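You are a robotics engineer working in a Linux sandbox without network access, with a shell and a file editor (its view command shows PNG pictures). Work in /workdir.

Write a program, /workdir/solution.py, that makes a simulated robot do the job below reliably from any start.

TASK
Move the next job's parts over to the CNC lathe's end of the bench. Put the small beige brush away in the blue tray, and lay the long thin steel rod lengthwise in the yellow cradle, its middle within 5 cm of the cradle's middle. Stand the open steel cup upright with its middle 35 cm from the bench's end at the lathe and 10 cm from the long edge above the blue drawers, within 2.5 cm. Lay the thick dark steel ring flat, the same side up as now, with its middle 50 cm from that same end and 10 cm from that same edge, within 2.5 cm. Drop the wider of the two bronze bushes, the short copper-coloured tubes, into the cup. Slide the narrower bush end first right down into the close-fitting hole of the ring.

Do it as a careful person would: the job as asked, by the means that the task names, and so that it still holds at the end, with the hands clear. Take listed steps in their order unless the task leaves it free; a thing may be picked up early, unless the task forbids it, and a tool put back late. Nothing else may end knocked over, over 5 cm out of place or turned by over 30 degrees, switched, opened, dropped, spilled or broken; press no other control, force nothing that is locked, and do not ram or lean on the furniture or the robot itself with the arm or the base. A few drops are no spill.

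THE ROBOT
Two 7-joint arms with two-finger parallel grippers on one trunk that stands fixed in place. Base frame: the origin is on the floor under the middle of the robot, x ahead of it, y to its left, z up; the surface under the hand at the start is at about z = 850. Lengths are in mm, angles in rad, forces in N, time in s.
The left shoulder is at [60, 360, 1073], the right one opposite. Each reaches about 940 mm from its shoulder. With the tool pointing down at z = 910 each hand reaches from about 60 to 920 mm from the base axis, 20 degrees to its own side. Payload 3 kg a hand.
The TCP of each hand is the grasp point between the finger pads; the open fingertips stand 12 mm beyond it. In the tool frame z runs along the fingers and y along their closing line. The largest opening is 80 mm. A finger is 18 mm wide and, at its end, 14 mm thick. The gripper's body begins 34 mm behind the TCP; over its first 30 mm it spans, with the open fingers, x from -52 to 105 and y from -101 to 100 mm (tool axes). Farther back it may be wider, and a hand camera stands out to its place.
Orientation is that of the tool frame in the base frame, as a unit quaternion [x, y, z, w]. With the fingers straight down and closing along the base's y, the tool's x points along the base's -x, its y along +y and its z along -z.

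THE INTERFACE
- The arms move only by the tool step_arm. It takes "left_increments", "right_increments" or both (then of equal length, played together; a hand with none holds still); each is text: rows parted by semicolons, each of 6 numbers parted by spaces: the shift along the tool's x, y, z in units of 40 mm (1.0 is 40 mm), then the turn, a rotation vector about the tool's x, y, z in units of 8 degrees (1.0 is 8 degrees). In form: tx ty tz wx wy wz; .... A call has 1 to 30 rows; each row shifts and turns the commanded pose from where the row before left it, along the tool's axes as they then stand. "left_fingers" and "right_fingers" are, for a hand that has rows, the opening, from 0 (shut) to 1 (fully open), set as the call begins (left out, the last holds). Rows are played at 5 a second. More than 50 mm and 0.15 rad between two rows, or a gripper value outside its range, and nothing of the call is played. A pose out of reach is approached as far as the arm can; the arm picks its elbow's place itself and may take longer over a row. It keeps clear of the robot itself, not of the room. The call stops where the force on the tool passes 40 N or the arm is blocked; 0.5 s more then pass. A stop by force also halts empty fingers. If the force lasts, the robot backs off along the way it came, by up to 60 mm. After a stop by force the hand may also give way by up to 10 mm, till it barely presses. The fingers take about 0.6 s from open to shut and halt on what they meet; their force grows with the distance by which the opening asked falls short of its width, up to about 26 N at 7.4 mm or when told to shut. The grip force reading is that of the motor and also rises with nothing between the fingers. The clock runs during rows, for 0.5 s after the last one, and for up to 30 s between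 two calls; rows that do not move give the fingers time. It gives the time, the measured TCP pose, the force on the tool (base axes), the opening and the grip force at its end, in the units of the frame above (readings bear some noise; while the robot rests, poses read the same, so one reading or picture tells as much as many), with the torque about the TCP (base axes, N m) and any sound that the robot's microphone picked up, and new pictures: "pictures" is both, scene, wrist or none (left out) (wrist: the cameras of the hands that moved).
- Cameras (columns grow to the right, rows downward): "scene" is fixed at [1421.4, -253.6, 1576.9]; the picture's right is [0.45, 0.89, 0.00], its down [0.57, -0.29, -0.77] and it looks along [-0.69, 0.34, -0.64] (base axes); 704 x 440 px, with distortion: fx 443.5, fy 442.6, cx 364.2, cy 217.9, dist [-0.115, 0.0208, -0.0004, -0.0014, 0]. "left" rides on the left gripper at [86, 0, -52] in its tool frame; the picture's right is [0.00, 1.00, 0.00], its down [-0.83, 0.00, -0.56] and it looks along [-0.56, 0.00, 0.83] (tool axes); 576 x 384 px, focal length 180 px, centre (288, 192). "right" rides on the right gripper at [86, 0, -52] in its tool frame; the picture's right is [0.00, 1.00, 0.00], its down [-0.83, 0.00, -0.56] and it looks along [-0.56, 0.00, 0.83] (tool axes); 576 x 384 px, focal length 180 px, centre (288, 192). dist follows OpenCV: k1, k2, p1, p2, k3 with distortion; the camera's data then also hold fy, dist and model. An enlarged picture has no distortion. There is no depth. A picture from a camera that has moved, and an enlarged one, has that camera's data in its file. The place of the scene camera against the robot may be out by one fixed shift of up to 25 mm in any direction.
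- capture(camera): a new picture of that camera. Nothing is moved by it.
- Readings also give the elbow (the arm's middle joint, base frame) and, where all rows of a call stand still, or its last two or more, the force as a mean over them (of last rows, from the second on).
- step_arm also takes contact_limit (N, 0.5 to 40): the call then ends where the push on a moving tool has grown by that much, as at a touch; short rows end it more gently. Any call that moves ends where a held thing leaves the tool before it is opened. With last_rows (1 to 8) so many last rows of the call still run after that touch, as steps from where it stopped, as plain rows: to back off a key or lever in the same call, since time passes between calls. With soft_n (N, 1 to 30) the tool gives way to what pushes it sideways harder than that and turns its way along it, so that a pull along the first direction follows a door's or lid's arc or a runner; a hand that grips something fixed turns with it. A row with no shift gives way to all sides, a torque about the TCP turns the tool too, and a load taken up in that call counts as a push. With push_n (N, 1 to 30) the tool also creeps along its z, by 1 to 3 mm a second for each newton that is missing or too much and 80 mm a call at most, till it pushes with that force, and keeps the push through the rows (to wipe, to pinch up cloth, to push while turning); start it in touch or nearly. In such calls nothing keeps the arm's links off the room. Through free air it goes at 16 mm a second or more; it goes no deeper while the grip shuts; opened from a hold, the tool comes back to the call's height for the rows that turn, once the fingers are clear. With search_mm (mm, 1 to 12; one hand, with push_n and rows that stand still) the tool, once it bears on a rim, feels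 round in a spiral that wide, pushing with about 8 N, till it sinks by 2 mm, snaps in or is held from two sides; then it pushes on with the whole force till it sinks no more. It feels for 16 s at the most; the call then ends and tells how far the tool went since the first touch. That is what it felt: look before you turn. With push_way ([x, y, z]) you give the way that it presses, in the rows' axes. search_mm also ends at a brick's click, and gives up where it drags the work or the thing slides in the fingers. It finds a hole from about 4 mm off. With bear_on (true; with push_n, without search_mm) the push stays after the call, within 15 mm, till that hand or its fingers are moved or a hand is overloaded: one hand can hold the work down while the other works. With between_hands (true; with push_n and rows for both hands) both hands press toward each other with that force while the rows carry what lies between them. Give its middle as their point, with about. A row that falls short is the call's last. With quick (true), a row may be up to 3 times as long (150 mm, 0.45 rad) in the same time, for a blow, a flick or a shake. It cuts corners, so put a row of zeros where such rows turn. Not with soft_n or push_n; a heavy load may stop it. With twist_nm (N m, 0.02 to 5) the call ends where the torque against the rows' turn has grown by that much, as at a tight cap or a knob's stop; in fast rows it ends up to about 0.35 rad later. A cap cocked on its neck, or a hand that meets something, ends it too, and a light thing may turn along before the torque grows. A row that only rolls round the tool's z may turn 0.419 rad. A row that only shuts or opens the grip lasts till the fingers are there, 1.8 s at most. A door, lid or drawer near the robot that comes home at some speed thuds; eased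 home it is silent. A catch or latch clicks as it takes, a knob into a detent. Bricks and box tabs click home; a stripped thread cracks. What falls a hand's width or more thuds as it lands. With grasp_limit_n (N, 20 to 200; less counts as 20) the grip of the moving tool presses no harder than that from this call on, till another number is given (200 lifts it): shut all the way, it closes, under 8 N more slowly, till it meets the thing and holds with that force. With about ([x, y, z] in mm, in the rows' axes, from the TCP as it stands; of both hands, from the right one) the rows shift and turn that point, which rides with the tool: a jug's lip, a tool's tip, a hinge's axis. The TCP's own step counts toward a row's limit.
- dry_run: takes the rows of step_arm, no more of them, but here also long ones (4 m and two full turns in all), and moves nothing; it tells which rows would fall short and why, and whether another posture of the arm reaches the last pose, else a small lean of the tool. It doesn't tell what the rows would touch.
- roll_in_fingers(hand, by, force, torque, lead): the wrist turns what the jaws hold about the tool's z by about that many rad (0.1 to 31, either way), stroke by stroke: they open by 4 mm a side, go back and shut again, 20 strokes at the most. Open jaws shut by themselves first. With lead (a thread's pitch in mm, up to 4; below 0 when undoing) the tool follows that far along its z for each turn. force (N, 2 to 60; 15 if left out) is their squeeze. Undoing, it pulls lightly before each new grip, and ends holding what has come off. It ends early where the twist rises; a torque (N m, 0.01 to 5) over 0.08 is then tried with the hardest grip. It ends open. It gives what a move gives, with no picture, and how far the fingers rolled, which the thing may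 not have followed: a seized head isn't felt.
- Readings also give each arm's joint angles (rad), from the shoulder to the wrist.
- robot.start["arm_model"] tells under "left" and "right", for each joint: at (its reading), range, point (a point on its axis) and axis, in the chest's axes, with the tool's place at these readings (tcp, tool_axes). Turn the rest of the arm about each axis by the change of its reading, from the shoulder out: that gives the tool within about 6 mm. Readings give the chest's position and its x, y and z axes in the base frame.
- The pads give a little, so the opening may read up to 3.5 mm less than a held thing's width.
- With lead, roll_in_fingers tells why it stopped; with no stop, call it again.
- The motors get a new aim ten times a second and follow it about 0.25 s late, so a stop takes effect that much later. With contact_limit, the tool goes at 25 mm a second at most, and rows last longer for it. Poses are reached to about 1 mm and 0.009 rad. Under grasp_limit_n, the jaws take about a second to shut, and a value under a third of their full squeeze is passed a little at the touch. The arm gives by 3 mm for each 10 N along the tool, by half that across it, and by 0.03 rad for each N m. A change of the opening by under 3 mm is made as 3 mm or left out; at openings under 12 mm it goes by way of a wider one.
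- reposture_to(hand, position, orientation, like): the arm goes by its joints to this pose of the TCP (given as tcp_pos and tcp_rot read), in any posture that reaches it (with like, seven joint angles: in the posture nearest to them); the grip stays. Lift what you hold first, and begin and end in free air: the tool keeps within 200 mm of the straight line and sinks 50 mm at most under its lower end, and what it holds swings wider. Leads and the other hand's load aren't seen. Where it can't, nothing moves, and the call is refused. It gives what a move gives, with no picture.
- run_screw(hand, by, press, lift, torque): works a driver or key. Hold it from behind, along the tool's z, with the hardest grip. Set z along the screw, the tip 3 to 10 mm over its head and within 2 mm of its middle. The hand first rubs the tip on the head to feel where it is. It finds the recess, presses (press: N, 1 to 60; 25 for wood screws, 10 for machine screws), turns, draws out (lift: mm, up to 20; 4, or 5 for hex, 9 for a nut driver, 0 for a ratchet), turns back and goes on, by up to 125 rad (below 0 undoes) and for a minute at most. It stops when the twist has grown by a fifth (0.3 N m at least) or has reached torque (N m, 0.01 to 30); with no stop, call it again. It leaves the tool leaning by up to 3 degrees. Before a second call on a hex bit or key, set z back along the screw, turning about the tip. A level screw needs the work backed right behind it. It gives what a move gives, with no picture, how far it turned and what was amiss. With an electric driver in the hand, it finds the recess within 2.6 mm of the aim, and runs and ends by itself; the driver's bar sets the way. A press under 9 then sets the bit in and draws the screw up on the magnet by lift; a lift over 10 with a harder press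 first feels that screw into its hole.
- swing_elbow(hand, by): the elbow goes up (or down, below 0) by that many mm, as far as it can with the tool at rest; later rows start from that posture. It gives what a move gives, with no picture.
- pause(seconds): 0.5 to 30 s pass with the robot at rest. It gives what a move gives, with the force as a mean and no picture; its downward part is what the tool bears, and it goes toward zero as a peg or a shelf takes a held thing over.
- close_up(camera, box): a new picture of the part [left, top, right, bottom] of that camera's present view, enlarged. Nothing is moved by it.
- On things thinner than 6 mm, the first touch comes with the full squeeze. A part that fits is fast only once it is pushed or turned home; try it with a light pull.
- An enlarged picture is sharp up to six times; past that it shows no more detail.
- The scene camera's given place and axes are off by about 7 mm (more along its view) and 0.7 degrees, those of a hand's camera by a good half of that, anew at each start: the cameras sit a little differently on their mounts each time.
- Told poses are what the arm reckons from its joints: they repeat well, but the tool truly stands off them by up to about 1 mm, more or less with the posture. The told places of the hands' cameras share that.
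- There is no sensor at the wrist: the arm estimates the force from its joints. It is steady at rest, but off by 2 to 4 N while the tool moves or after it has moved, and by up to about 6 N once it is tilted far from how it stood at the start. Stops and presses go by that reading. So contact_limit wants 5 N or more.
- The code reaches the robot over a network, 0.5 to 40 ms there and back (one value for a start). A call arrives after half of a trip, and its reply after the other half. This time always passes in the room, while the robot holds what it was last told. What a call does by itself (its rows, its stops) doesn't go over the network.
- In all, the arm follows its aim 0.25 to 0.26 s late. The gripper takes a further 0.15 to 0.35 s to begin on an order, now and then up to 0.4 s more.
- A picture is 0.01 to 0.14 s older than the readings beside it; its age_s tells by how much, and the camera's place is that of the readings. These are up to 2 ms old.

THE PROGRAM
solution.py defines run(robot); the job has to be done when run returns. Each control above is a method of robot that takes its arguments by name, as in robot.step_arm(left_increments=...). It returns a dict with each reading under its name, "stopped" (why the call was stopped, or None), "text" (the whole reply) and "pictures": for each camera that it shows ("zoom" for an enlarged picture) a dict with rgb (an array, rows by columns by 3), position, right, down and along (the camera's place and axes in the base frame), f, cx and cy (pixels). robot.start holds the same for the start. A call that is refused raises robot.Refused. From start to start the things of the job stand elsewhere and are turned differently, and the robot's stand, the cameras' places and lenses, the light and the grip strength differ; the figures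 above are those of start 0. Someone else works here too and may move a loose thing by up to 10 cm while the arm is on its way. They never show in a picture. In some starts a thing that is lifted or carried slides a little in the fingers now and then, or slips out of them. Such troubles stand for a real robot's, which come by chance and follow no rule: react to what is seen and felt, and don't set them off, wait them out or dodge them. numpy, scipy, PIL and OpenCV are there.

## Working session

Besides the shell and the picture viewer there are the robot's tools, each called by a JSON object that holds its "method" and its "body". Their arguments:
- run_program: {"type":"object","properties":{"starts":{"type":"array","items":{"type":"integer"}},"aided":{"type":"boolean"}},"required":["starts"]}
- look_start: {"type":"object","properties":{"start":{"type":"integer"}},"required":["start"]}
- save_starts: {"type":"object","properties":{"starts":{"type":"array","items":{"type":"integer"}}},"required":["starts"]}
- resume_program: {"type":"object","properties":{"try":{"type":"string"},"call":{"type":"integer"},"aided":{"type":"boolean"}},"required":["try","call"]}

Start 0 reads:
t: 0.0
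left_tcp_pos: [535.4, 392.7, 1214.7]
left_tcp_rot: [0.001, 1.0, 0.0, -0.001]
left_ft_force: [0.0, 0.0, 0.0]
left_moment: [0.0, 0.0, 0.0]
left_grip_width: 80.2
left_gripper_force: 0.1
left_joint angles: [-0.051, -0.265, -0.016, 1.991, -0.003, 1.417, -0.066]
left_elbow: [57.0, 360.9, 1400.0]
right_tcp_pos: [616.4, -192.5, 1136.4]
right_tcp_rot: [0.0, 1.0, 0.0, 0.0]
right_ft_force: [0.0, 0.0, 0.0]
right_moment: [0.0, 0.0, 0.0]
right_grip_width: 80.2
right_gripper_force: 0.0
right_joint angles: [0.206, 0.065, 0.089, 1.82, -0.005, 1.258, 0.297]
right_elbow: [157.9, -332.1, 1383.2]
chest position: [0.2, -0.1, 1073.1]
chest axes: [[1.0, 0.0, 0.0], [0.0, 1.0, 0.0], [0.0, 0.0, 1.0]]
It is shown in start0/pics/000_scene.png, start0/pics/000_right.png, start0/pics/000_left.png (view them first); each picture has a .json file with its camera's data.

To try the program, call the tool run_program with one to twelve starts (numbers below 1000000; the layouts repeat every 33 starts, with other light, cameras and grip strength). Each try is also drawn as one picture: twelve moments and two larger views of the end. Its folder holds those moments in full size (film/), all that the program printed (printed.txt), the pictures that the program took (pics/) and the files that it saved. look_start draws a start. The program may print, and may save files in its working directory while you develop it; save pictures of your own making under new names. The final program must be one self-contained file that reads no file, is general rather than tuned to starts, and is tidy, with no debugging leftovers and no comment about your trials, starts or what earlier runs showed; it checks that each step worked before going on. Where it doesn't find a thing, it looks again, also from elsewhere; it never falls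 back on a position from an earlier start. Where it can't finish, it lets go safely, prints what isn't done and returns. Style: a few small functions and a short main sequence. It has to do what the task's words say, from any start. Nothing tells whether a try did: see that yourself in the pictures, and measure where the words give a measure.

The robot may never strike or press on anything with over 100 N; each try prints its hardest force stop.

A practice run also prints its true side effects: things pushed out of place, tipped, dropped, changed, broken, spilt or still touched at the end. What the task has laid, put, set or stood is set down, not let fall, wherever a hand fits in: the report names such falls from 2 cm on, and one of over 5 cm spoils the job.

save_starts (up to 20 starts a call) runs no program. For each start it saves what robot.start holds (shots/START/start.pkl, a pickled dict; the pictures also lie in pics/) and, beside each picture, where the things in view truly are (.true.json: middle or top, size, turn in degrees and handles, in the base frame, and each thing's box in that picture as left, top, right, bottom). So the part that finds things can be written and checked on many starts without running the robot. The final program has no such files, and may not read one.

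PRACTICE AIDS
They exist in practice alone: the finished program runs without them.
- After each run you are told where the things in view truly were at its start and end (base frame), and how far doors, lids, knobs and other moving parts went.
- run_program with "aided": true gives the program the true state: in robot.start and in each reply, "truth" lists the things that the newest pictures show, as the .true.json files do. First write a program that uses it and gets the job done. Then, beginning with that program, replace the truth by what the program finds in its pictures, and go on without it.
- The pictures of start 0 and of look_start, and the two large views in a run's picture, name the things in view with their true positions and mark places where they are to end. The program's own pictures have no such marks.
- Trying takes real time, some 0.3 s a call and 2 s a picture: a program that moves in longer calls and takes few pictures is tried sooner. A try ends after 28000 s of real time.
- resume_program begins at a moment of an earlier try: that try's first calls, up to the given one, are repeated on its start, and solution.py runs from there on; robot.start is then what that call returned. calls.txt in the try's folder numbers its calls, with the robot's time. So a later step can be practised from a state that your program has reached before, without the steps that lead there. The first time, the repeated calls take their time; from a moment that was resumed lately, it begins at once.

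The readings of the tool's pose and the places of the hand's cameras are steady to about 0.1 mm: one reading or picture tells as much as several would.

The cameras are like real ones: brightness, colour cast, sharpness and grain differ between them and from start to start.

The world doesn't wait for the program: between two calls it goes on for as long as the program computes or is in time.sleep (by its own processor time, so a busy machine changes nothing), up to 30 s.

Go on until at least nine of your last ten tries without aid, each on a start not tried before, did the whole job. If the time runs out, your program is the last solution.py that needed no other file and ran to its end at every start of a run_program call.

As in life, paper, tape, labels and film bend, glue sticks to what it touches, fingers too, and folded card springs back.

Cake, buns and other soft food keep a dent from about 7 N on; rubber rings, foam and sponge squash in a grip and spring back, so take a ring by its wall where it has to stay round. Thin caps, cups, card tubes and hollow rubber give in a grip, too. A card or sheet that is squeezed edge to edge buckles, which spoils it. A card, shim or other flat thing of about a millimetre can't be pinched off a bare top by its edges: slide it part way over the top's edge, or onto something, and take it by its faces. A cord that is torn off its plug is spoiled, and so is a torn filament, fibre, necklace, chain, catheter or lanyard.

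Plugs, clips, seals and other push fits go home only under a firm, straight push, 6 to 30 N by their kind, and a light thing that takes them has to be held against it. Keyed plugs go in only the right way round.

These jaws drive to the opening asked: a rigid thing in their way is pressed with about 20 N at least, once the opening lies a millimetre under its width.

```bash
cd /workdir; ls -laR . | head -50; cat start0/pics/*.json; nproc; python3 -c "import cv2, scipy, numpy, sys; print(cv2.__version__, scipy.__version__, numpy.__version__, sys.version)"
```

```text
.:
total 16
drwxr-xr-x  4 agent agent 4096 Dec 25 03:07 .
drwxr-xr-x 22 root  root  4096 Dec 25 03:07 ..
drwxr-xr-x  2 agent agent 4096 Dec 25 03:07 pics
drwxr-xr-x  3 agent agent 4096 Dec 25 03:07 start0

./pics:
total 8
drwxr-xr-x 2 agent agent 4096 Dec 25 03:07 .
drwxr-xr-x 4 agent agent 4096 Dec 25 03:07 ..

./start0:
total 12
drwxr-xr-x 3 agent agent 4096 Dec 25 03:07 .
drwxr-xr-x 4 agent agent 4096 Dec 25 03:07 ..
drwxr-xr-x 2 agent agent 4096 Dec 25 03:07 pics

./start0/pics:
total 1068
drwxr-xr-x 2 agent agent   4096 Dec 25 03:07 .
drwxr-xr-x 3 agent agent   4096 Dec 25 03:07 ..
-rw-r--r-- 1 agent agent    195 Jan  1  1970 000_left.json
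-rw-r--r-- 1 agent agent 293404 Jan  1  1970 000_left.png
-rw-r--r-- 1 agent agent    194 Jan  1  1970 000_right.json
-rw-r--r-- 1 agent agent 293791 Jan  1  1970 000_right.png
-rw-r--r-- 1 agent agent    275 Jan  1  1970 000_scene.json
-rw-r--r-- 1 agent agent 482775 Jan  1  1970 000_scene.png
{"position": [449.6, 392.8, 1265.7], "right": [0.0018, 1.0, -0.0005], "down": [0.8274, -0.0011, 0.5615], "along": [0.5615, -0.0014, -0.8274], "f": 179.6, "cx": 288.0, "cy": 192.0, "age_s": 0.042}{"position": [530.3, -193.3, 1189.5], "right": [0.0006, 1.0, 0.0006], "down": [0.8265, -0.0008, 0.5629], "along": [0.5629, 0.0002, -0.8265], "f": 179.6, "cx": 288.0, "cy": 192.0, "age_s": 0.017}{"position": [1421.4, -253.6, 1576.9], "right": [0.4474, 0.8943, 0.0], "down": [0.5732, -0.2868, -0.7676], "along": [-0.6865, 0.3434, -0.641], "f": 443.5, "cx": 364.2, "cy": 217.9, "fy": 442.6, "dist": [-0.115, 0.0208, -0.0004, -0.0014, 0], "model": "radial", "age_s": 0.026}2
4.12.0 1.16.1 2.3.5 3.13.15 (main, Aug  5 2026, 12:25:43) [GCC 15.3.0]
```

View /workdir/start0/pics/000_scene.png

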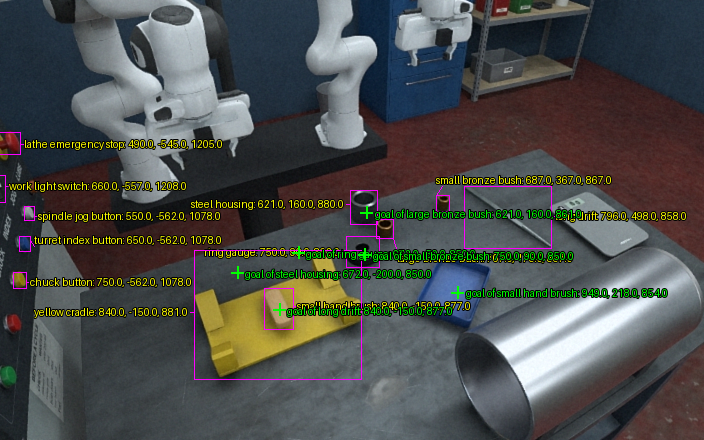

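View /workdir/start0/pics/000_right.png

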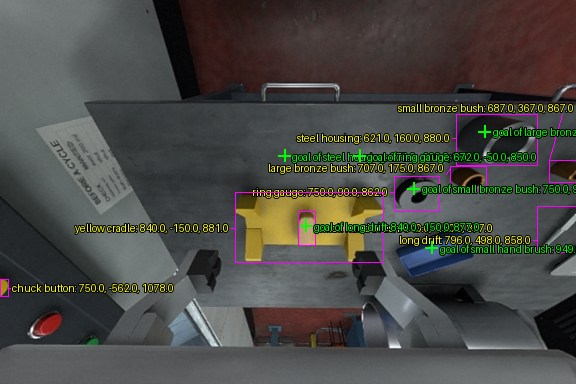

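View /workdir/start0/pics/000_left.png

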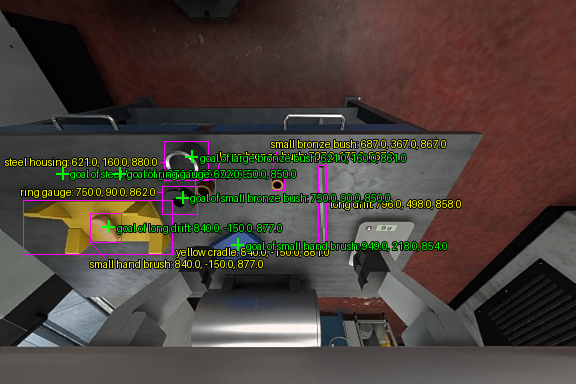

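{"method": "save_starts", "body": {"starts": [0,1,2,3,4,5,6,7,8,9,10,11,12,13,14,15,16,17,18,19]}}

```text
shots/0: start.pkl, pics/000_scene.true.json, pics/000_right.true.json, pics/000_left.true.json
shots/1: start.pkl, pics/000_scene.true.json, pics/000_right.true.json, pics/000_left.true.json
shots/2: start.pkl, pics/000_scene.true.json, pics/000_right.true.json, pics/000_left.true.json
shots/3: start.pkl, pics/000_scene.true.json, pics/000_right.true.json, pics/000_left.true.json
shots/4: start.pkl, pics/000_scene.true.json, pics/000_right.true.json, pics/000_left.true.json
shots/5: start.pkl, pics/000_scene.true.json, pics/000_right.true.json, pics/000_left.true.json
shots/6: start.pkl, pics/000_scene.true.json, pics/000_right.true.json, pics/000_left.true.json
shots/7: start.pkl, pics/000_scene.true.json, pics/000_right.true.json, pics/000_left.true.json
shots/8: start.pkl, pics/000_scene.true.json, pics/000_right.true.json, pics/000_left.true.json
shots/9: start.pkl, pics/000_scene.true.json, pics/000_right.true.json, pics/000_left.true.json
shots/10: start.pkl, pics/000_scene.true.json, pics/000_right.true.json, pics/000_left.true.json
shots/11: start.pkl, pics/000_scene.true.json, pics/000_right.true.json, pics/000_left.true.json
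shots/12: start.pkl, pics/000_scene.true.json, pics/000_right.true.json, pics/000_left.true.json
shots/13: start.pkl, pics/000_scene.true.json, pics/000_right.true.json, pics/000_left.true.json
shots/14: start.pkl, pics/000_scene.true.json, pics/000_right.true.json, pics/000_left.true.json
shots/15: start.pkl, pics/000_scene.true.json, pics/000_right.true.json, pics/000_left.true.json
shots/16: start.pkl, pics/000_scene.true.json, pics/000_right.true.json, pics/000_left.true.json
shots/17: start.pkl, pics/000_scene.true.json, pics/000_right.true.json, pics/000_left.true.json
shots/18: start.pkl, pics/000_scene.true.json, pics/000_right.true.json, pics/000_left.true.json
shots/19: start.pkl, pics/000_scene.true.json, pics/000_right.true.json, pics/000_left.true.json
```

```bash
cd /workdir; cat shots/0/pics/000_scene.true.json; echo; cat shots/1/pics/000_scene.true.json; echo; python3 -c "
import pickle
d=pickle.load(open('shots/0/start.pkl','rb'))
for k,v in d.items():
    if k=='pictures':
        for c,p in v.items(): print(c,{a:(b.shape if a=='rgb' else b) for a,b in p.items()})
    else: print(k,repr(v))
"; ls shots/0/pics
```

```text
{"time_s": 0.0, "things": [{"name": "small hand brush", "centre": [840.0, -150.0, 877.0], "size": [95.0, 36.0, 34.0], "yaw": 0.0, "tilt": 0, "foot_top_z": [860.0, 894.0], "box": [264, 288, 293, 329]}, {"name": "bush tray", "top": [949.0, 218.0, 854.0], "size": [164.0, 114.0], "yaw": 126.0}, {"name": "long drift", "centre": [796.0, 498.0, 858.0], "size": [300.0, 18.0, 16.0], "yaw": 8.0, "tilt": 0, "foot_top_z": [850.0, 866.0], "box": [464, 186, 551, 248]}, {"name": "yellow cradle seat", "top": [840.0, -150.0, 877.0], "size": [430.0, 200.0], "yaw": -90.0}, {"name": "steel housing", "centre": [621.0, 160.0, 880.0], "size": [70.0, 70.0, 60.0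], "yaw": -159.0, "tilt": 0, "foot_top_z": [850.0, 910.0], "box": [350, 190, 377, 224]}, {"name": "bench front strip", "top": [695.0, 150.0, 850.0], "size": [1360.0, 240.0], "yaw": -90.0}, {"name": "ring gauge", "centre": [750.0, 90.0, 862.0], "size": [80.0, 80.0, 25.0], "yaw": -90.0, "tilt": 0, "foot_top_z": [850.0, 875.0], "box": [346, 236, 379, 267]}, {"name": "large bronze bush", "centre": [707.0, 175.0, 867.0], "size": [40.0, 38.0, 35.0], "yaw": -16.0, "tilt": 0, "foot_top_z": [850.0, 885.0], "box": [376, 219, 393, 238]}, {"name": "small bronze bush", "centre": [687.0, 367.0, 867.0], "size": [32.0, 30.0, 35.0], "yaw": -169.0, "tilt": 0, "foot_top_z": [850.0, 885.0], "box": [436, 195, 449, 211]}, {"name": "ring gauge bore", "top": [750.0, 90.0, 850.0], "size": [32.0, 32.0], "yaw": -90.0}, {"name": "yellow cradle", "centre": [840.0, -150.0, 881.0], "size": [300.0, 170.0, 62.0], "yaw": -90.0, "tilt": 0, "foot_top_z": [850.0, 912.0], "box": [194, 250, 361, 379]}, {"name": "work light switch", "centre": [660.0, -557.0, 1208.0], "handles": [[660.0, -549.0, 1208.0]], "moves": "turns", "axis": [0.0, -1.0, 0.0], "pivot": [660.0, -570.0, 1208.0], "now": 30.0, "shut_open": [-30.0, 30.0], "box": [-13, 175, 5, 202]}, {"name": "turret index button", "centre": [650.0, -562.0, 1078.0], "handles": [[650.0, -556.0, 1078.0]], "moves": "slides", "axis": [0.0, -1.0, 0.0], "now": -0.0, "shut_open": [0.0, 4.0], "box": [19, 236, 30, 251]}, {"name": "spindle jog button", "centre": [550.0, -562.0, 1078.0], "handles": [[550.0, -556.0, 1078.0]], "moves": "slides", "axis": [0.0, -1.0, 0.0], "now": -0.0, "shut_open": [0.0, 4.0], "box": [24, 206, 34, 220]}, {"name": "lathe emergency stop", "centre": [490.0, -545.0, 1205.0], "handles": [[490.0, -541.0, 1205.0]], "moves": "slides", "axis": [0.0, -1.0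, 0.0], "now": 0.0, "shut_open": [0.0, 7.0], "box": [-2, 132, 20, 154]}, {"name": "chuck button", "centre": [750.0, -562.0, 1078.0], "handles": [[750.0, -556.0, 1078.0]], "moves": "slides", "axis": [0.0, -1.0, 0.0], "now": -0.0, "shut_open": [0.0, 4.0], "box": [13, 272, 26, 288]}]}
{"time_s": 0.0, "things": [{"name": "small hand brush", "centre": [790.0, -250.0, 877.0], "size": [95.0, 36.0, 34.0], "yaw": 0.0, "tilt": 0, "foot_top_z": [860.0, 894.0], "box": [358, 273, 396, 302]}, {"name": "bush tray", "top": [847.0, 39.0, 854.0], "size": [164.0, 114.0], "yaw": -169.0}, {"name": "long drift", "centre": [680.0, 359.0, 858.0], "size": [300.0, 18.0, 16.0], "yaw": 120.0, "tilt": 0, "foot_top_z": [850.0, 866.0], "box": [431, 96, 445, 162]}, {"name": "yellow cradle seat", "top": [790.0, -250.0, 877.0], "size": [430.0, 200.0], "yaw": -90.0}, {"name": "steel housing", "centre": [593.0, -34.0, 880.0], "size": [70.0, 70.0, 60.0], "yaw": 121.0, "tilt": 0, "foot_top_z": [850.0, 910.0], "box": [340, 176, 366, 209]}, {"name": "bench front strip", "top": [645.0, 50.0, 850.0], "size": [1360.0, 240.0], "yaw": -90.0}, {"name": "ring gauge", "centre": [593.0, -174.0, 862.0], "size": [80.0, 80.0, 25.0], "yaw": 34.0, "tilt": 0, "foot_top_z": [850.0, 875.0], "box": [311, 218, 341, 248]}, {"name": "large bronze bush", "centre": [598.0, 181.0, 867.0], "size": [40.0, 38.0, 35.0], "yaw": 81.0, "tilt": 0, "foot_top_z": [850.0, 885.0], "box": [384, 140, 397, 157]}, {"name": "small bronze bush", "centre": [580.0, 110.0, 867.0], "size": [32.0, 30.0, 35.0], "yaw": -90.0, "tilt": 0, "foot_top_z": [850.0, 885.0], "box": [369, 154, 379, 169]}, {"name": "ring gauge bore", "top": [593.0, -174.0, 850.0], "size": [32.0, 32.0], "yaw": 34.0}, {"name": "lathe emergency stop", "centre": [440.0, -645.0, 1205.0], "handles":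 [[440.0, -641.0, 1205.0]], "moves": "slides", "axis": [0.0, -1.0, 0.0], "now": 0.0, "shut_open": [0.0, 7.0], "box": [50, 288, 79, 314]}, {"name": "work light switch", "centre": [610.0, -657.0, 1208.0], "handles": [[610.0, -649.0, 1208.0]], "moves": "turns", "axis": [0.0, -1.0, 0.0], "pivot": [610.0, -670.0, 1208.0], "now": 30.0, "shut_open": [-30.0, 30.0], "box": [110, 347, 149, 381]}, {"name": "yellow cradle", "centre": [790.0, -250.0, 881.0], "size": [300.0, 170.0, 62.0], "yaw": -90.0, "tilt": 0, "foot_top_z": [850.0, 912.0], "box": [311, 221, 437, 362]}, {"name": "spindle jog button", "centre": [500.0, -662.0, 1078.0], "handles": [[500.0, -656.0, 1078.0]], "moves": "slides", "axis": [0.0, -1.0, 0.0], "now": -0.0, "shut_open": [0.0, 4.0], "box": [116, 343, 126, 352]}, {"name": "turret index button", "centre": [600.0, -662.0, 1078.0], "handles": [[600.0, -656.0, 1078.0]], "moves": "slides", "axis": [0.0, -1.0, 0.0], "now": -0.0, "shut_open": [0.0, 4.0], "box": [154, 375, 170, 388]}, {"name": "left bench drawer", "centre": [697.0, 367.0, 734.0], "handles": [[499.0, 367.0, 750.0]], "moves": "slides", "axis": [-1.0, 0.0, 0.0], "now": 0.0, "shut_open": [0.0, 400.0]}]}
stopped None
text 't: 0.0\nleft_tcp_pos: [535.4, 392.7, 1214.7]\nleft_tcp_rot: [0.001, 1.0, 0.0, -0.001]\nleft_ft_force: [0.0, 0.0, 0.0]\nleft_moment: [0.0, 0.0, 0.0]\nleft_grip_width: 80.2\nleft_gripper_force: 0.1\nleft_joint angles: [-0.051, -0.265, -0.016, 1.991, -0.003, 1.417, -0.066]\nleft_elbow: [57.0, 360.9, 1400.0]\nright_tcp_pos: [616.4, -192.5, 1136.4]\nright_tcp_rot: [0.0, 1.0, 0.0, 0.0]\nright_ft_force: [0.0, 0.0, 0.0]\nright_moment: [0.0, 0.0, 0.0]\nright_grip_width: 80.2\nright_gripper_force: 0.0\nright_joint angles: [0.206, 0.065, 0.089, 1.82, -0.005, 1.258, 0.297]\nright_elbow: [157.9, -332.1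, 1383.2]\nchest position: [0.2, -0.1, 1073.1]\nchest axes: [[1.0, 0.0, 0.0], [0.0, 1.0, 0.0], [0.0, 0.0, 1.0]]'
t 0.0
left_tcp_pos [535.4, 392.7, 1214.7]
left_tcp_rot [0.001, 1.0, 0.0, -0.001]
left_ft_force [0.0, 0.0, 0.0]
left_moment [0.0, 0.0, 0.0]
left_grip_width 80.2
left_gripper_force 0.1
left_joint angles [-0.051, -0.265, -0.016, 1.991, -0.003, 1.417, -0.066]
left_elbow [57.0, 360.9, 1400.0]
right_tcp_pos [616.4, -192.5, 1136.4]
right_tcp_rot [0.0, 1.0, 0.0, 0.0]
right_ft_force [0.0, 0.0, 0.0]
right_moment [0.0, 0.0, 0.0]
right_grip_width 80.2
right_gripper_force 0.0
right_joint angles [0.206, 0.065, 0.089, 1.82, -0.005, 1.258, 0.297]
right_elbow [157.9, -332.1, 1383.2]
chest position [0.2, -0.1, 1073.1]
chest axes [[1.0, 0.0, 0.0], [0.0, 1.0, 0.0], [0.0, 0.0, 1.0]]
scene {'position': array([1421.4, -253.6, 1576.9]), 'right': array([0.4474, 0.8943, 0.    ]), 'down': array([ 0.5732, -0.2868, -0.7676]), 'along': array([-0.6865,  0.3434, -0.641 ]), 'f': 443.5, 'cx': 364.2, 'cy': 217.9, 'fy': 442.6, 'dist': array([-0.115 ,  0.0208, -0.0004, -0.0014,  0.    ]), 'model': 'radial', 'age_s': 0.026, 'rgb': (440, 704, 3)}
right {'position': array([ 530.3, -193.3, 1189.5]), 'right': array([6.e-04, 1.e+00, 6.e-04]), 'down': array([ 8.265e-01, -8.000e-04,  5.629e-01]), 'along': array([ 5.629e-01,  2.000e-04, -8.265e-01]), 'f': 179.6, 'cx': 288.0, 'cy': 192.0, 'age_s': 0.017, 'rgb': (384, 576, 3)}
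left {'position': array([ 449.6,  392.8, 1265.7]), 'right': array([ 1.8e-03,  1.0e+00, -5.0e-04]), 'down': array([ 0.8274, -0.0011,  0.5615]), 'along': array([ 0.5615, -0.0014, -0.8274]), 'f': 179.6, 'cx': 288.0, 'cy': 192.0, 'age_s': 0.042, 'rgb': (384, 576, 3)}
arm_model {'left': {'at': [-0.05027, -0.26529, -0.01571, 1.99072, -0.00384, 1.41773, -0.0658], 'range': [[-2.86234, 2.86234], [-1.72788, 1.72788], [-2.86234, 2.86234], [0.10472, 3.03687], [-2.86234, 2.86234], [-0.57596, 3.12414], [-3.64774, 2.07694]], 'point': [[60.0, 360.0, 0.0], [60.0, 360.0, 0.0], [-22.7, 355.8, 305.0], [56.7, 361.1, 326.6], [448.0, 386.9, 348.9], [448.0, 386.9, 348.9], [535.6, 392.5, 241.8]], 'axis': [[0.0, 0.0, -1.0], [-0.0503, 0.9987, 0.0], [0.2618, 0.0132, -0.965], [-0.0654, 0.9978, -0.0041], [-0.986, -0.064, 0.1541], [-0.0649, 0.9979, -0.0004], [0.0016, 0.0005, 1.0]], 'slides': [False, False, False, False, False, False, False], 'tcp': [535.5, 392.5, 141.8], 'tool_axes': [[-1.0, 0.001, 0.0016], [0.001, 1.0, -0.0005], [-0.0016, -0.0005, -1.0]]}, 'right': {'at': [0.20543, 0.0637, 0.08954, 1.81968, -0.00611, 1.25838, 0.29636], 'range': [[-2.86234, 2.86234], [-1.72788, 1.72788], [-2.86234, 2.86234], [0.10472, 3.03687], [-2.86234, 2.86234], [-0.57596, 3.12414], [-3.64774, 2.07694]], 'point': [[60.0, -360.0, 0.0], [60.0, -360.0, 0.0], [79.7, -355.9, 315.4], [158.5, -331.9, 310.1], [532.4, -218.2, 270.6], [532.4, -218.2, 270.6], [616.5, -192.5, 163.6]], 'axis': [[0.0, 0.0, 1.0], [-0.204, 0.979, 0.0], [0.0624, 0.013, 0.998], [-0.2905, 0.9569, 0.0057], [0.91, 0.2781, -0.3074], [-0.2922, 0.9564, 0.0], [-0.0001, -0.0001, -1.0]], 'slides': [False, False, False, False, False, False, False], 'tcp': [616.5, -192.5, 63.6], 'tool_axes': [[-1.0, -0.0002, 0.0001], [-0.0002, 1.0, -0.0001], [-0.0001, -0.0001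, -1.0]]}}
000_left.json
000_left.png
000_left.true.json
000_right.json
000_right.png
000_right.true.json
000_scene.json
000_scene.png
000_scene.true.json
```

```bash
cd /workdir; mkdir -p dev; cat > dev/mont.py <<'E'
import sys, cv2, numpy as np
def mont(files, cols, out, scale=1.0):
    ims=[cv2.imread(f) for f in files]
    ims=[cv2.resize(i,None,fx=scale,fy=scale,interpolation=cv2.INTER_AREA if scale<1 else cv2.INTER_CUBIC) for i in ims]
    h=max(i.shape[0] for i in ims); w=max(i.shape[1] for i in ims)
    rows=(len(ims)+cols-1)//cols
    M=np.zeros((rows*h,cols*w,3),np.uint8)
    for k,i in enumerate(ims):
        i=i.copy(); cv2.putText(i,'/'.join(files[k].split('/')[-3::2]),(4,14),0,0.45,(0,255,255),1)
        M[k//cols*h:k//cols*h+i.shape[0],k%cols*w:k%cols*w+i.shape[1]]=i
    cv2.imwrite(out,M)
if __name__=='__main__':
    mont(sys.argv[4:],int(sys.argv[2]),sys.argv[1],float(sys.argv[3]))
E
python3 dev/mont.py dev/m1.png 2 1 shots/{0,1,2,3,4,5}/pics/000_scene.png; python3 dev/mont.py dev/m2.png 2 1 shots/{6,7,8,9,10,11}/pics/000_scene.png
```

```text
(no output)
```

View /workdir/dev/m1.png

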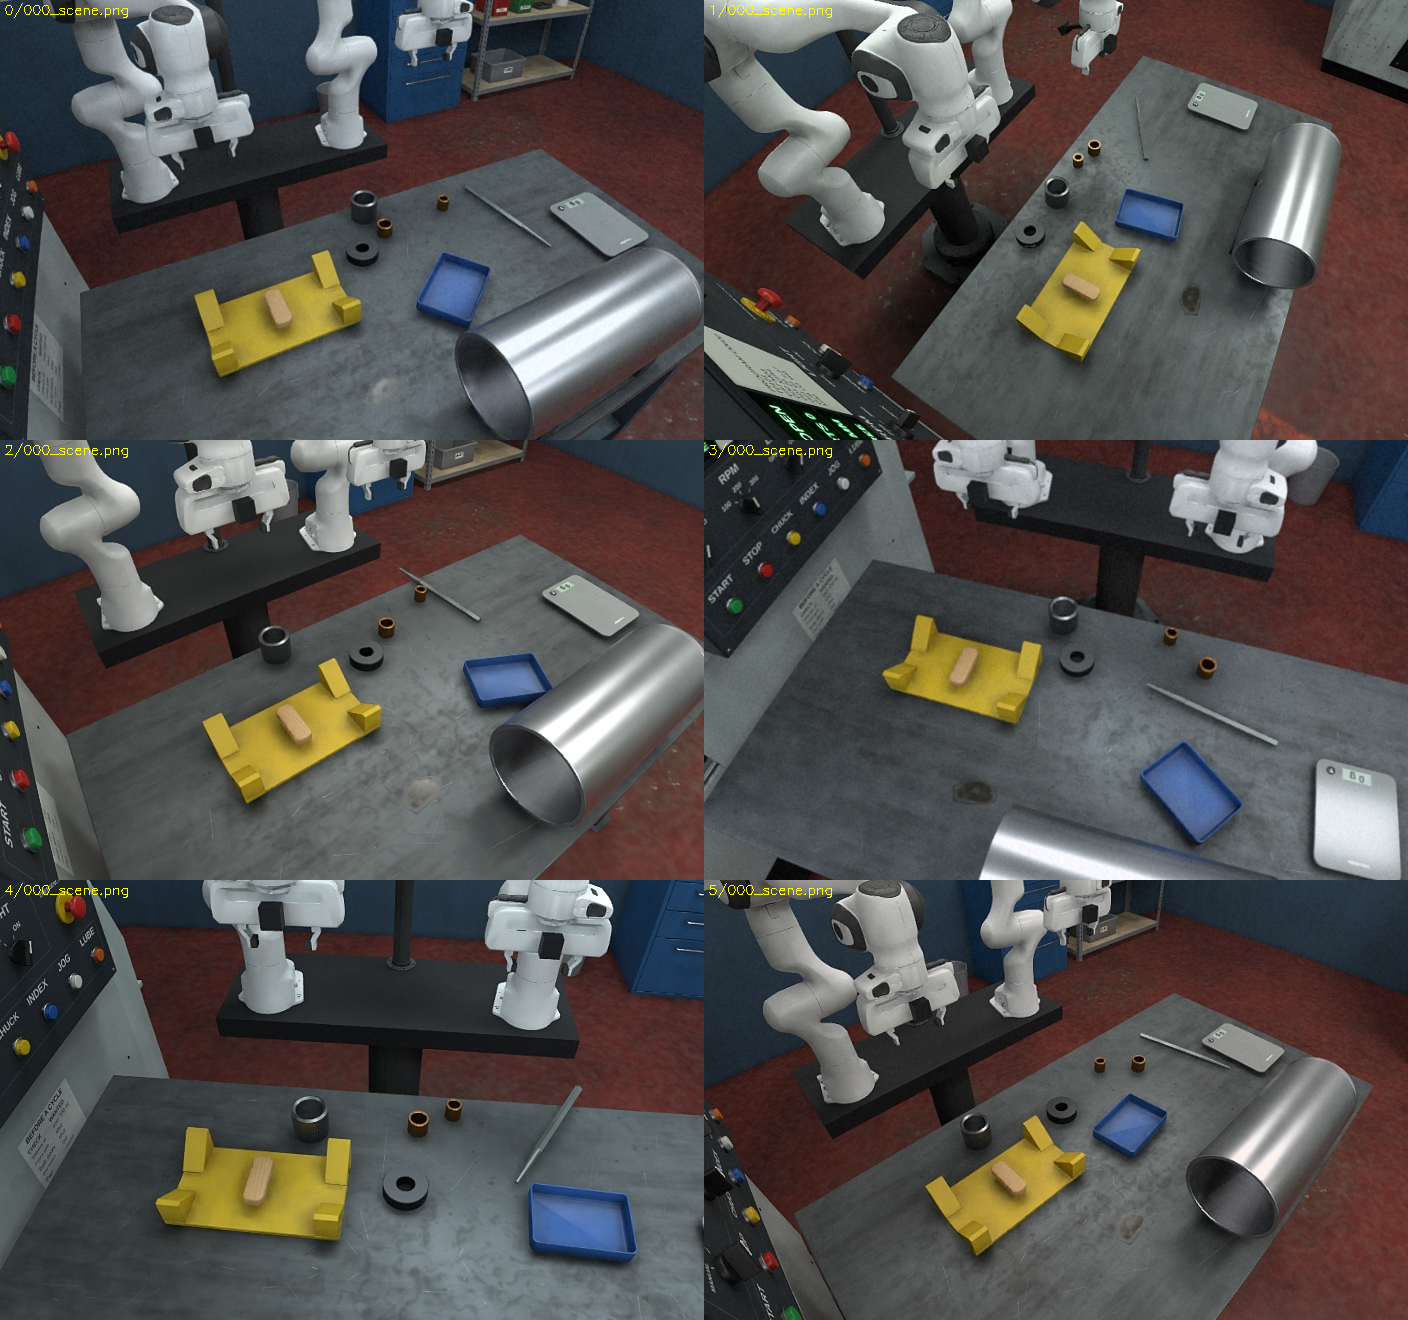

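View /workdir/dev/m2.png

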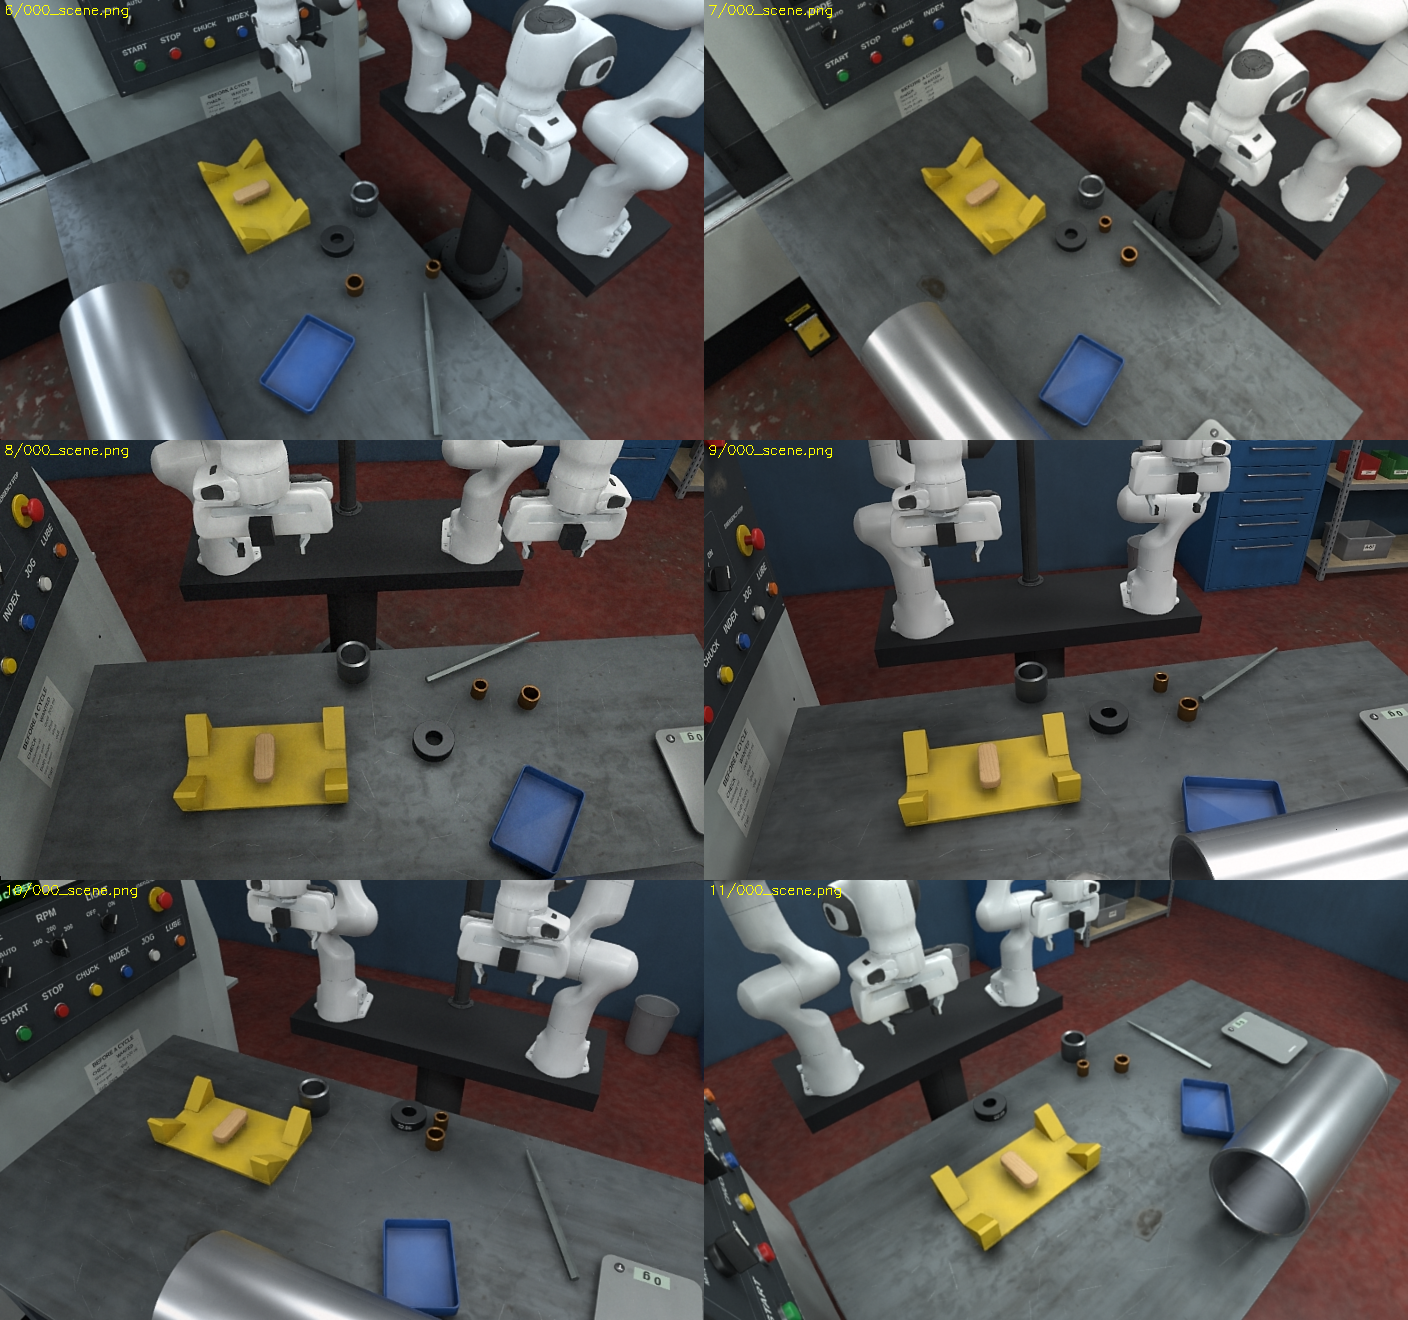

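```bash
cd /workdir; cat > dev/tab.py <<'E'
import json,pickle,sys
for s in range(20):
    T={}
    for c in ['scene','left','right']:
        for t in json.load(open(f'shots/{s}/pics/000_{c}.true.json'))['things']: T[t['name']]=t
    d=pickle.load(open(f'shots/{s}/start.pkl','rb'))
    def f(n):
        if n not in T: return '---'
        t=T[n]; p=t.get('centre') or t.get('top'); return '%4d %4d %3d/%4d'%(p[0],p[1],p[2],t['yaw'])
    print(s,'|'.join(f(n) for n in ['bench front strip','yellow cradle','small hand brush','bush tray','long drift','steel housing','ring gauge','large bronze bush','small bronze bush']))
    print('     L',d['left_tcp_pos'],d['left_tcp_rot'],'R',d['right_tcp_pos'],d['right_tcp_rot'], 'cam',d['pictures']['scene']['position'], d['pictures']['scene']['f'], d['pictures']['left']['f'],d['chest position'])
    if s==0 or s==7: print(list(T))
import collections
S=collections.defaultdict(set)
for s in range(20):
    for c in ['scene','left','right']:
        for t in json.load(open(f'shots/{s}/pics/000_{c}.true.json'))['things']: S[t['name']].add(str(t.get('size')))
for k,v in S.items(): print(k,v)
E
python3 dev/tab.py;  python3 dev/mont.py dev/m1.png 2 1 shots/{12,13,14,15,16,17,18,19}/pics/000_scene.png;  python3 dev/mont.py dev/m2.png 2 1.2 shots/{0,1,2}/pics/000_{right,left}.png
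```

```text
0  695  150 850/ -90| 840 -150 881/ -90| 840 -150 877/   0| 949  218 854/ 126| 796  498 858/   8| 621  160 880/-159| 750   90 862/ -90| 707  175 867/ -16| 687  367 867/-169
     L [535.4, 392.7, 1214.7] [0.001, 1.0, 0.0, -0.001] R [616.4, -192.5, 1136.4] [0.0, 1.0, 0.0, 0.0] cam [1421.4 -253.6 1576.9] 443.5 179.6 [0.2, -0.1, 1073.1]
['small hand brush', 'bush tray', 'long drift', 'yellow cradle seat', 'steel housing', 'bench front strip', 'ring gauge', 'large bronze bush', 'small bronze bush', 'ring gauge bore', 'yellow cradle', 'work light switch', 'turret index button', 'spindle jog button', 'lathe emergency stop', 'chuck button']
1  645   50 850/ -90| 790 -250 881/ -90| 790 -250 877/   0| 847   39 854/-169| 680  359 858/ 120| 593  -34 880/ 121| 593 -174 862/  34| 598  181 867/  81| 580  110 867/ -90
     L [552.9, 241.6, 1130.7] [0.0, 1.0, 0.0, 0.0] R [534.4, -257.3, 1190.0] [0.0, 1.0, 0.0, -0.001] cam [ 947.1 -587.8 1736.8] 385.5 179.6 [0.0, -0.1, 1073.0]
2  645  100 850/ -90| 790 -200 881/ -90| 790 -200 877/   0| 944  248 854/  63| 611  341 858/-176| 566 -122 880/-139| 700   40 862/ -90| 655  133 867/  90| 598  291 867/ -95
     L [503.8, 235.1, 1141.3] [0.003, 1.0, 0.002, 0.002] R [561.6, -150.3, 1178.4] [0.0, 1.0, 0.0, 0.0] cam [1301.9 -402.6 1598. ] 459.0 179.6 [0.1, 0.1, 1073.0]
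3  695  100 850/ -90| 840 -200 881/ -90| 840 -200 877/   0| 972  321 854/  52| 785  338 858/-102| 639  -35 880/-170| 738   27 862/   6| 680  313 867/ -42| 615  220 867/ -91
     L [572.4, 253.2, 1150.5] [0.0, 1.0, 0.0, 0.0] R [618.8, -192.0, 1147.4] [0.0, 1.0, 0.001, 0.0] cam [1320.2  181.8 1747.6] 476.8 179.6 [-0.0, 0.0, 1072.9]
4  645  100 850/ -90| 790 -200 881/ -90| 790 -200 877/   0| 811  349 854/ -94| 604  326 858/ -31| 637 -136 880/ 126| 765   52 862/-100| 617   69 867/-134| 573  137 867/  46
     L [490.6, 255.5, 1152.6] [0.001, 1.0, 0.0, -0.001] R [564.1, -170.5, 1217.6] [0.0, 1.0, 0.0, 0.0] cam [1332.9   38.8 1649.1] 555.7 179.6 [0.1, 0.0, 1072.8]
5  645   50 850/ -90| 790 -250 881/ -90| 790 -250 877/   0| 859   78 854/ -83| 768  446 858/  12| 625 -221 880/  -4| 700  -10 862/ -90| 718  281 867/ 139| 645  194 867/ 168
     L [532.2, 208.6, 1217.7] [0.0, 1.0, 0.001, -0.001] R [535.4, -255.2, 1149.3] [0.0, 1.0, 0.0, 0.0] cam [1263.2 -515.4 1589.4] 407.0 179.6 [-0.1, 0.0, 1072.9]
6  645  150 850/ -90| 790 -150 881/ -90| 790 -150 877/   0| 882  315 854/-152| 673  438 858/-123| 565   25 880/ 133| 681   88 862/-102| 713  216 867/  95| 544  276 867/  91
     L [437.3, 306.2, 1161.6] [0.0, 1.0, 0.0, 0.0] R [620.5, -220.8, 1120.8] [0.0, 1.0, 0.0, 0.0] cam [ 980.3  678.3 1720.9] 464.2 179.6 [0.3, -0.0, 1073.2]
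7  645  100 850/ -90| 790 -200 881/ -90| 790 -200 877/   0| 927  325 854/  16| 557  264 858/  87| 580  -16 880/ 124| 700   40 862/ -90| 638  180 867/ -31| 616   75 867/-146
     L [470.5, 239.9, 1140.5] [-0.001, 1.0, 0.0, -0.001] R [655.2, -238.0, 1199.4] [0.0, 1.0, 0.0, -0.001] cam [1182.8  560.6 2034.5] 555.7 179.6 [-0.2, -0.0, 1073.0]
['small hand brush', 'bush tray', 'long drift', 'yellow cradle seat', 'steel housing', 'bench front strip', 'ring gauge', 'large bronze bush', 'small bronze bush', 'ring gauge bore', 'yellow cradle', 'work light switch', 'speed dial', 'chuck button', 'turret index button', 'cycle stop button']
8  645  100 850/ -90| 790 -200 881/ -90| 790 -200 877/   0| 938  281 854/ 145| 560  266 858/ 112| 577  -24 880/-165| 765  119 862/-108| 683  330 867/-131| 655  231 867/ 174
     L [565.2, 334.6, 1156.6] [0.0, 1.0, 0.0, 0.001] R [605.6, -152.3, 1219.4] [0.0, 1.0, 0.0, 0.0] cam [1253.   -58.7 1732.4] 518.9 179.6 [-0.1, 0.1, 1073.0]
9  645  100 850/ -90| 790 -200 881/ -90| 790 -200 877/   0| 957  199 854/-106| 592  391 858/ 119| 565  -93 880/ 168| 684   49 862/-163| 699  214 867/  97| 603  188 867/  50
     L [477.6, 228.1, 1217.2] [0.0, 1.0, 0.0, 0.0] R [504.6, -229.4, 1158.6] [0.0, 1.0, 0.0, 0.0] cam [1445.3 -183.2 1564.2] 525.7 179.6 [-0.0, -0.1, 1073.1]
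10  645   50 850/ -90| 790 -250 881/ -90| 790 -250 877/   0| 929  226 854/-157| 714  410 858/-153| 634 -132 880/-130| 583   78 862/  98| 635  156 867/   5| 579  151 867/   0
     L [483.6, 223.9, 1175.6] [0.0, 1.0, 0.001, -0.001] R [477.5, -246.3, 1176.9] [0.001, 1.0, 0.0, 0.0] cam [1377.5  329.6 1603.4] 507.8 179.6 [-0.1, -0.2, 1072.8]
11  645  100 850/ -90| 790 -200 881/ -90| 790 -200 877/   0| 940  254 854/ 127| 709  402 858/-179| 564  167 880/  93| 584 -128 862/  90| 692  222 867/  50| 636  132 867/  -5
     L [470.6, 216.7, 1141.8] [0.0, 1.0, 0.0, 0.001] R [510.9, -223.9, 1122.1] [0.0, 1.0, 0.0, 0.0] cam [1231.  -479.8 1566.3] 421.9 179.6 [0.2, 0.1, 1073.1]
12  645  100 850/ -90| 790 -200 881/ -90| 790 -200 877/   0| 852  121 854/ 101| 761  392 858/  40| 609 -104 880/-171| 700   40 862/ -90| 601  345 867/  38| 550  151 867/  72
     L [582.2, 347.1, 1227.0] [0.001, 1.0, 0.0, 0.0] R [589.8, -171.6, 1151.1] [0.002, 1.0, 0.002, -0.001] cam [1262.8  173.3 1757.4] 555.7 179.6 [0.1, -0.0, 1073.0]
13  645   50 850/ -90| 790 -250 881/ -90| 790 -250 877/   0| 899   81 854/   9| 634  449 858/  70| 572   27 880/   6| 562  -92 862/  17| 679   -2 867/ 134| 543   97 867/  89
     L [586.0, 167.5, 1230.6] [0.0, 1.0, 0.0, 0.0] R [611.6, -281.9, 1143.5] [-0.001, 1.0, 0.0, 0.0] cam [1457.2  -81.6 1647.5] 551.5 179.6 [-0.0, 0.2, 1073.1]
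14  645   50 850/ -90| 790 -250 881/ -90| 790 -250 877/   0| 902  271 854/  54| 579  362 858/ 124| 703  153 880/ 176| 624 -182 862/-164| 688  -29 867/ 157| 567   70 867/ -62
     L [460.1, 233.5, 1146.1] [0.0, 1.0, 0.0, 0.0] R [598.7, -259.5, 1160.4] [0.001, 1.0, 0.0, 0.0] cam [1210.1  925.5 1807.1] 555.7 179.6 [-0.0, 0.2, 1072.9]
15  645   50 850/ -90| 790 -250 881/ -90| 790 -250 877/   0| 871  149 854/ 161| 705  221 858/ -90| 631 -105 880/  -7| 749  -14 862/ -87| 603  142 867/   6| 568  213 867/-122
     L [543.1, 157.5, 1125.1] [0.001, 1.0, 0.001, -0.001] R [527.8, -217.1, 1173.5] [0.0, 1.0, 0.0, 0.0] cam [1340.9 -216.3 1620.5] 555.7 179.6 [0.2, -0.0, 1073.2]
16  645   50 850/ -90| 790 -250 881/ -90| 790 -250 877/   0| 956  160 854/-133| 557  296 858/  70| 576  -65 880/-129| 745   95 862/  35| 757  274 867/ -42| 646  270 867/ 132
     L [585.6, 266.3, 1148.1] [0.0, 1.0, 0.0, 0.0] R [535.6, -171.8, 1196.9] [0.0, 1.0, 0.0, 0.0] cam [1187.6  517.4 1613.8] 498.5 179.6 [-0.1, 0.0, 1073.0]
17  645  100 850/ -90| 790 -200 881/ -90| 790 -200 877/   0| 872  276 854/-129| 579  423 858/ 126| 564   16 880/ 133| 754   43 862/  65| 721  139 867/ -99| 645  176 867/ 150
     L [479.5, 280.0, 1226.2] [0.001, 1.0, 0.0, 0.0] R [559.6, -220.9, 1197.4] [0.001, 1.0, 0.0, 0.0] cam [1197.7  374.1 1789.9] 499.0 179.6 [-0.0, -0.0, 1073.0]
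18  695  100 850/ -90| 840 -200 881/ -90| 840 -200 877/   0| 916  279 854/  99| 733  261 858/  88| 632  -58 880/ 160| 794    4 862/ 179| 658  276 867/-104| 613  352 867/ 162
     L [507.4, 240.7, 1158.7] [0.0, 1.0, 0.0, 0.0] R [594.4, -226.0, 1220.9] [0.0, 1.0, 0.001, 0.001] cam [1124.4  449.  1715.5] 432.5 179.6 [0.0, 0.1, 1073.1]
19  695  100 850/ -90| 840 -200 881/ -90| 840 -200 877/   0| 925  263 854/ 164| 763  480 858/  17| 652   76 880/-128| 639  -64 862/ -62| 694  170 867/-152| 608  327 867/  77
     L [614.2, 257.1, 1146.0] [0.0, 1.0, 0.0, 0.0] R [642.4, -199.0, 1145.4] [0.0, 1.0, 0.0, 0.0] cam [1671.9   85.2 1923.1] 555.7 179.6 [-0.0, 0.1, 1073.0]
small hand brush {'[95.0, 36.0, 34.0]'}
bush tray {'[164.0, 114.0]'}
long drift {'[300.0, 18.0, 16.0]'}
yellow cradle seat {'[430.0, 200.0]'}
steel housing {'[70.0, 70.0, 60.0]'}
bench front strip {'[1360.0, 240.0]'}
ring gauge {'[80.0, 80.0, 25.0]'}
large bronze bush {'[40.0, 38.0, 35.0]'}
small bronze bush {'[32.0, 30.0, 35.0]'}
ring gauge bore {'[32.0, 32.0]'}
yellow cradle {'[300.0, 170.0, 62.0]'}
work light switch {'None'}
turret index button {'None'}
spindle jog button {'None'}
lathe emergency stop {'None'}
chuck button {'None'}
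left bench drawer {'None'}
right bench drawer {'None'}
blue bush tray {'[170.0, 120.0, 30.0]'}
lube button {'None'}
speed dial {'None'}
cycle stop button {'None'}
```

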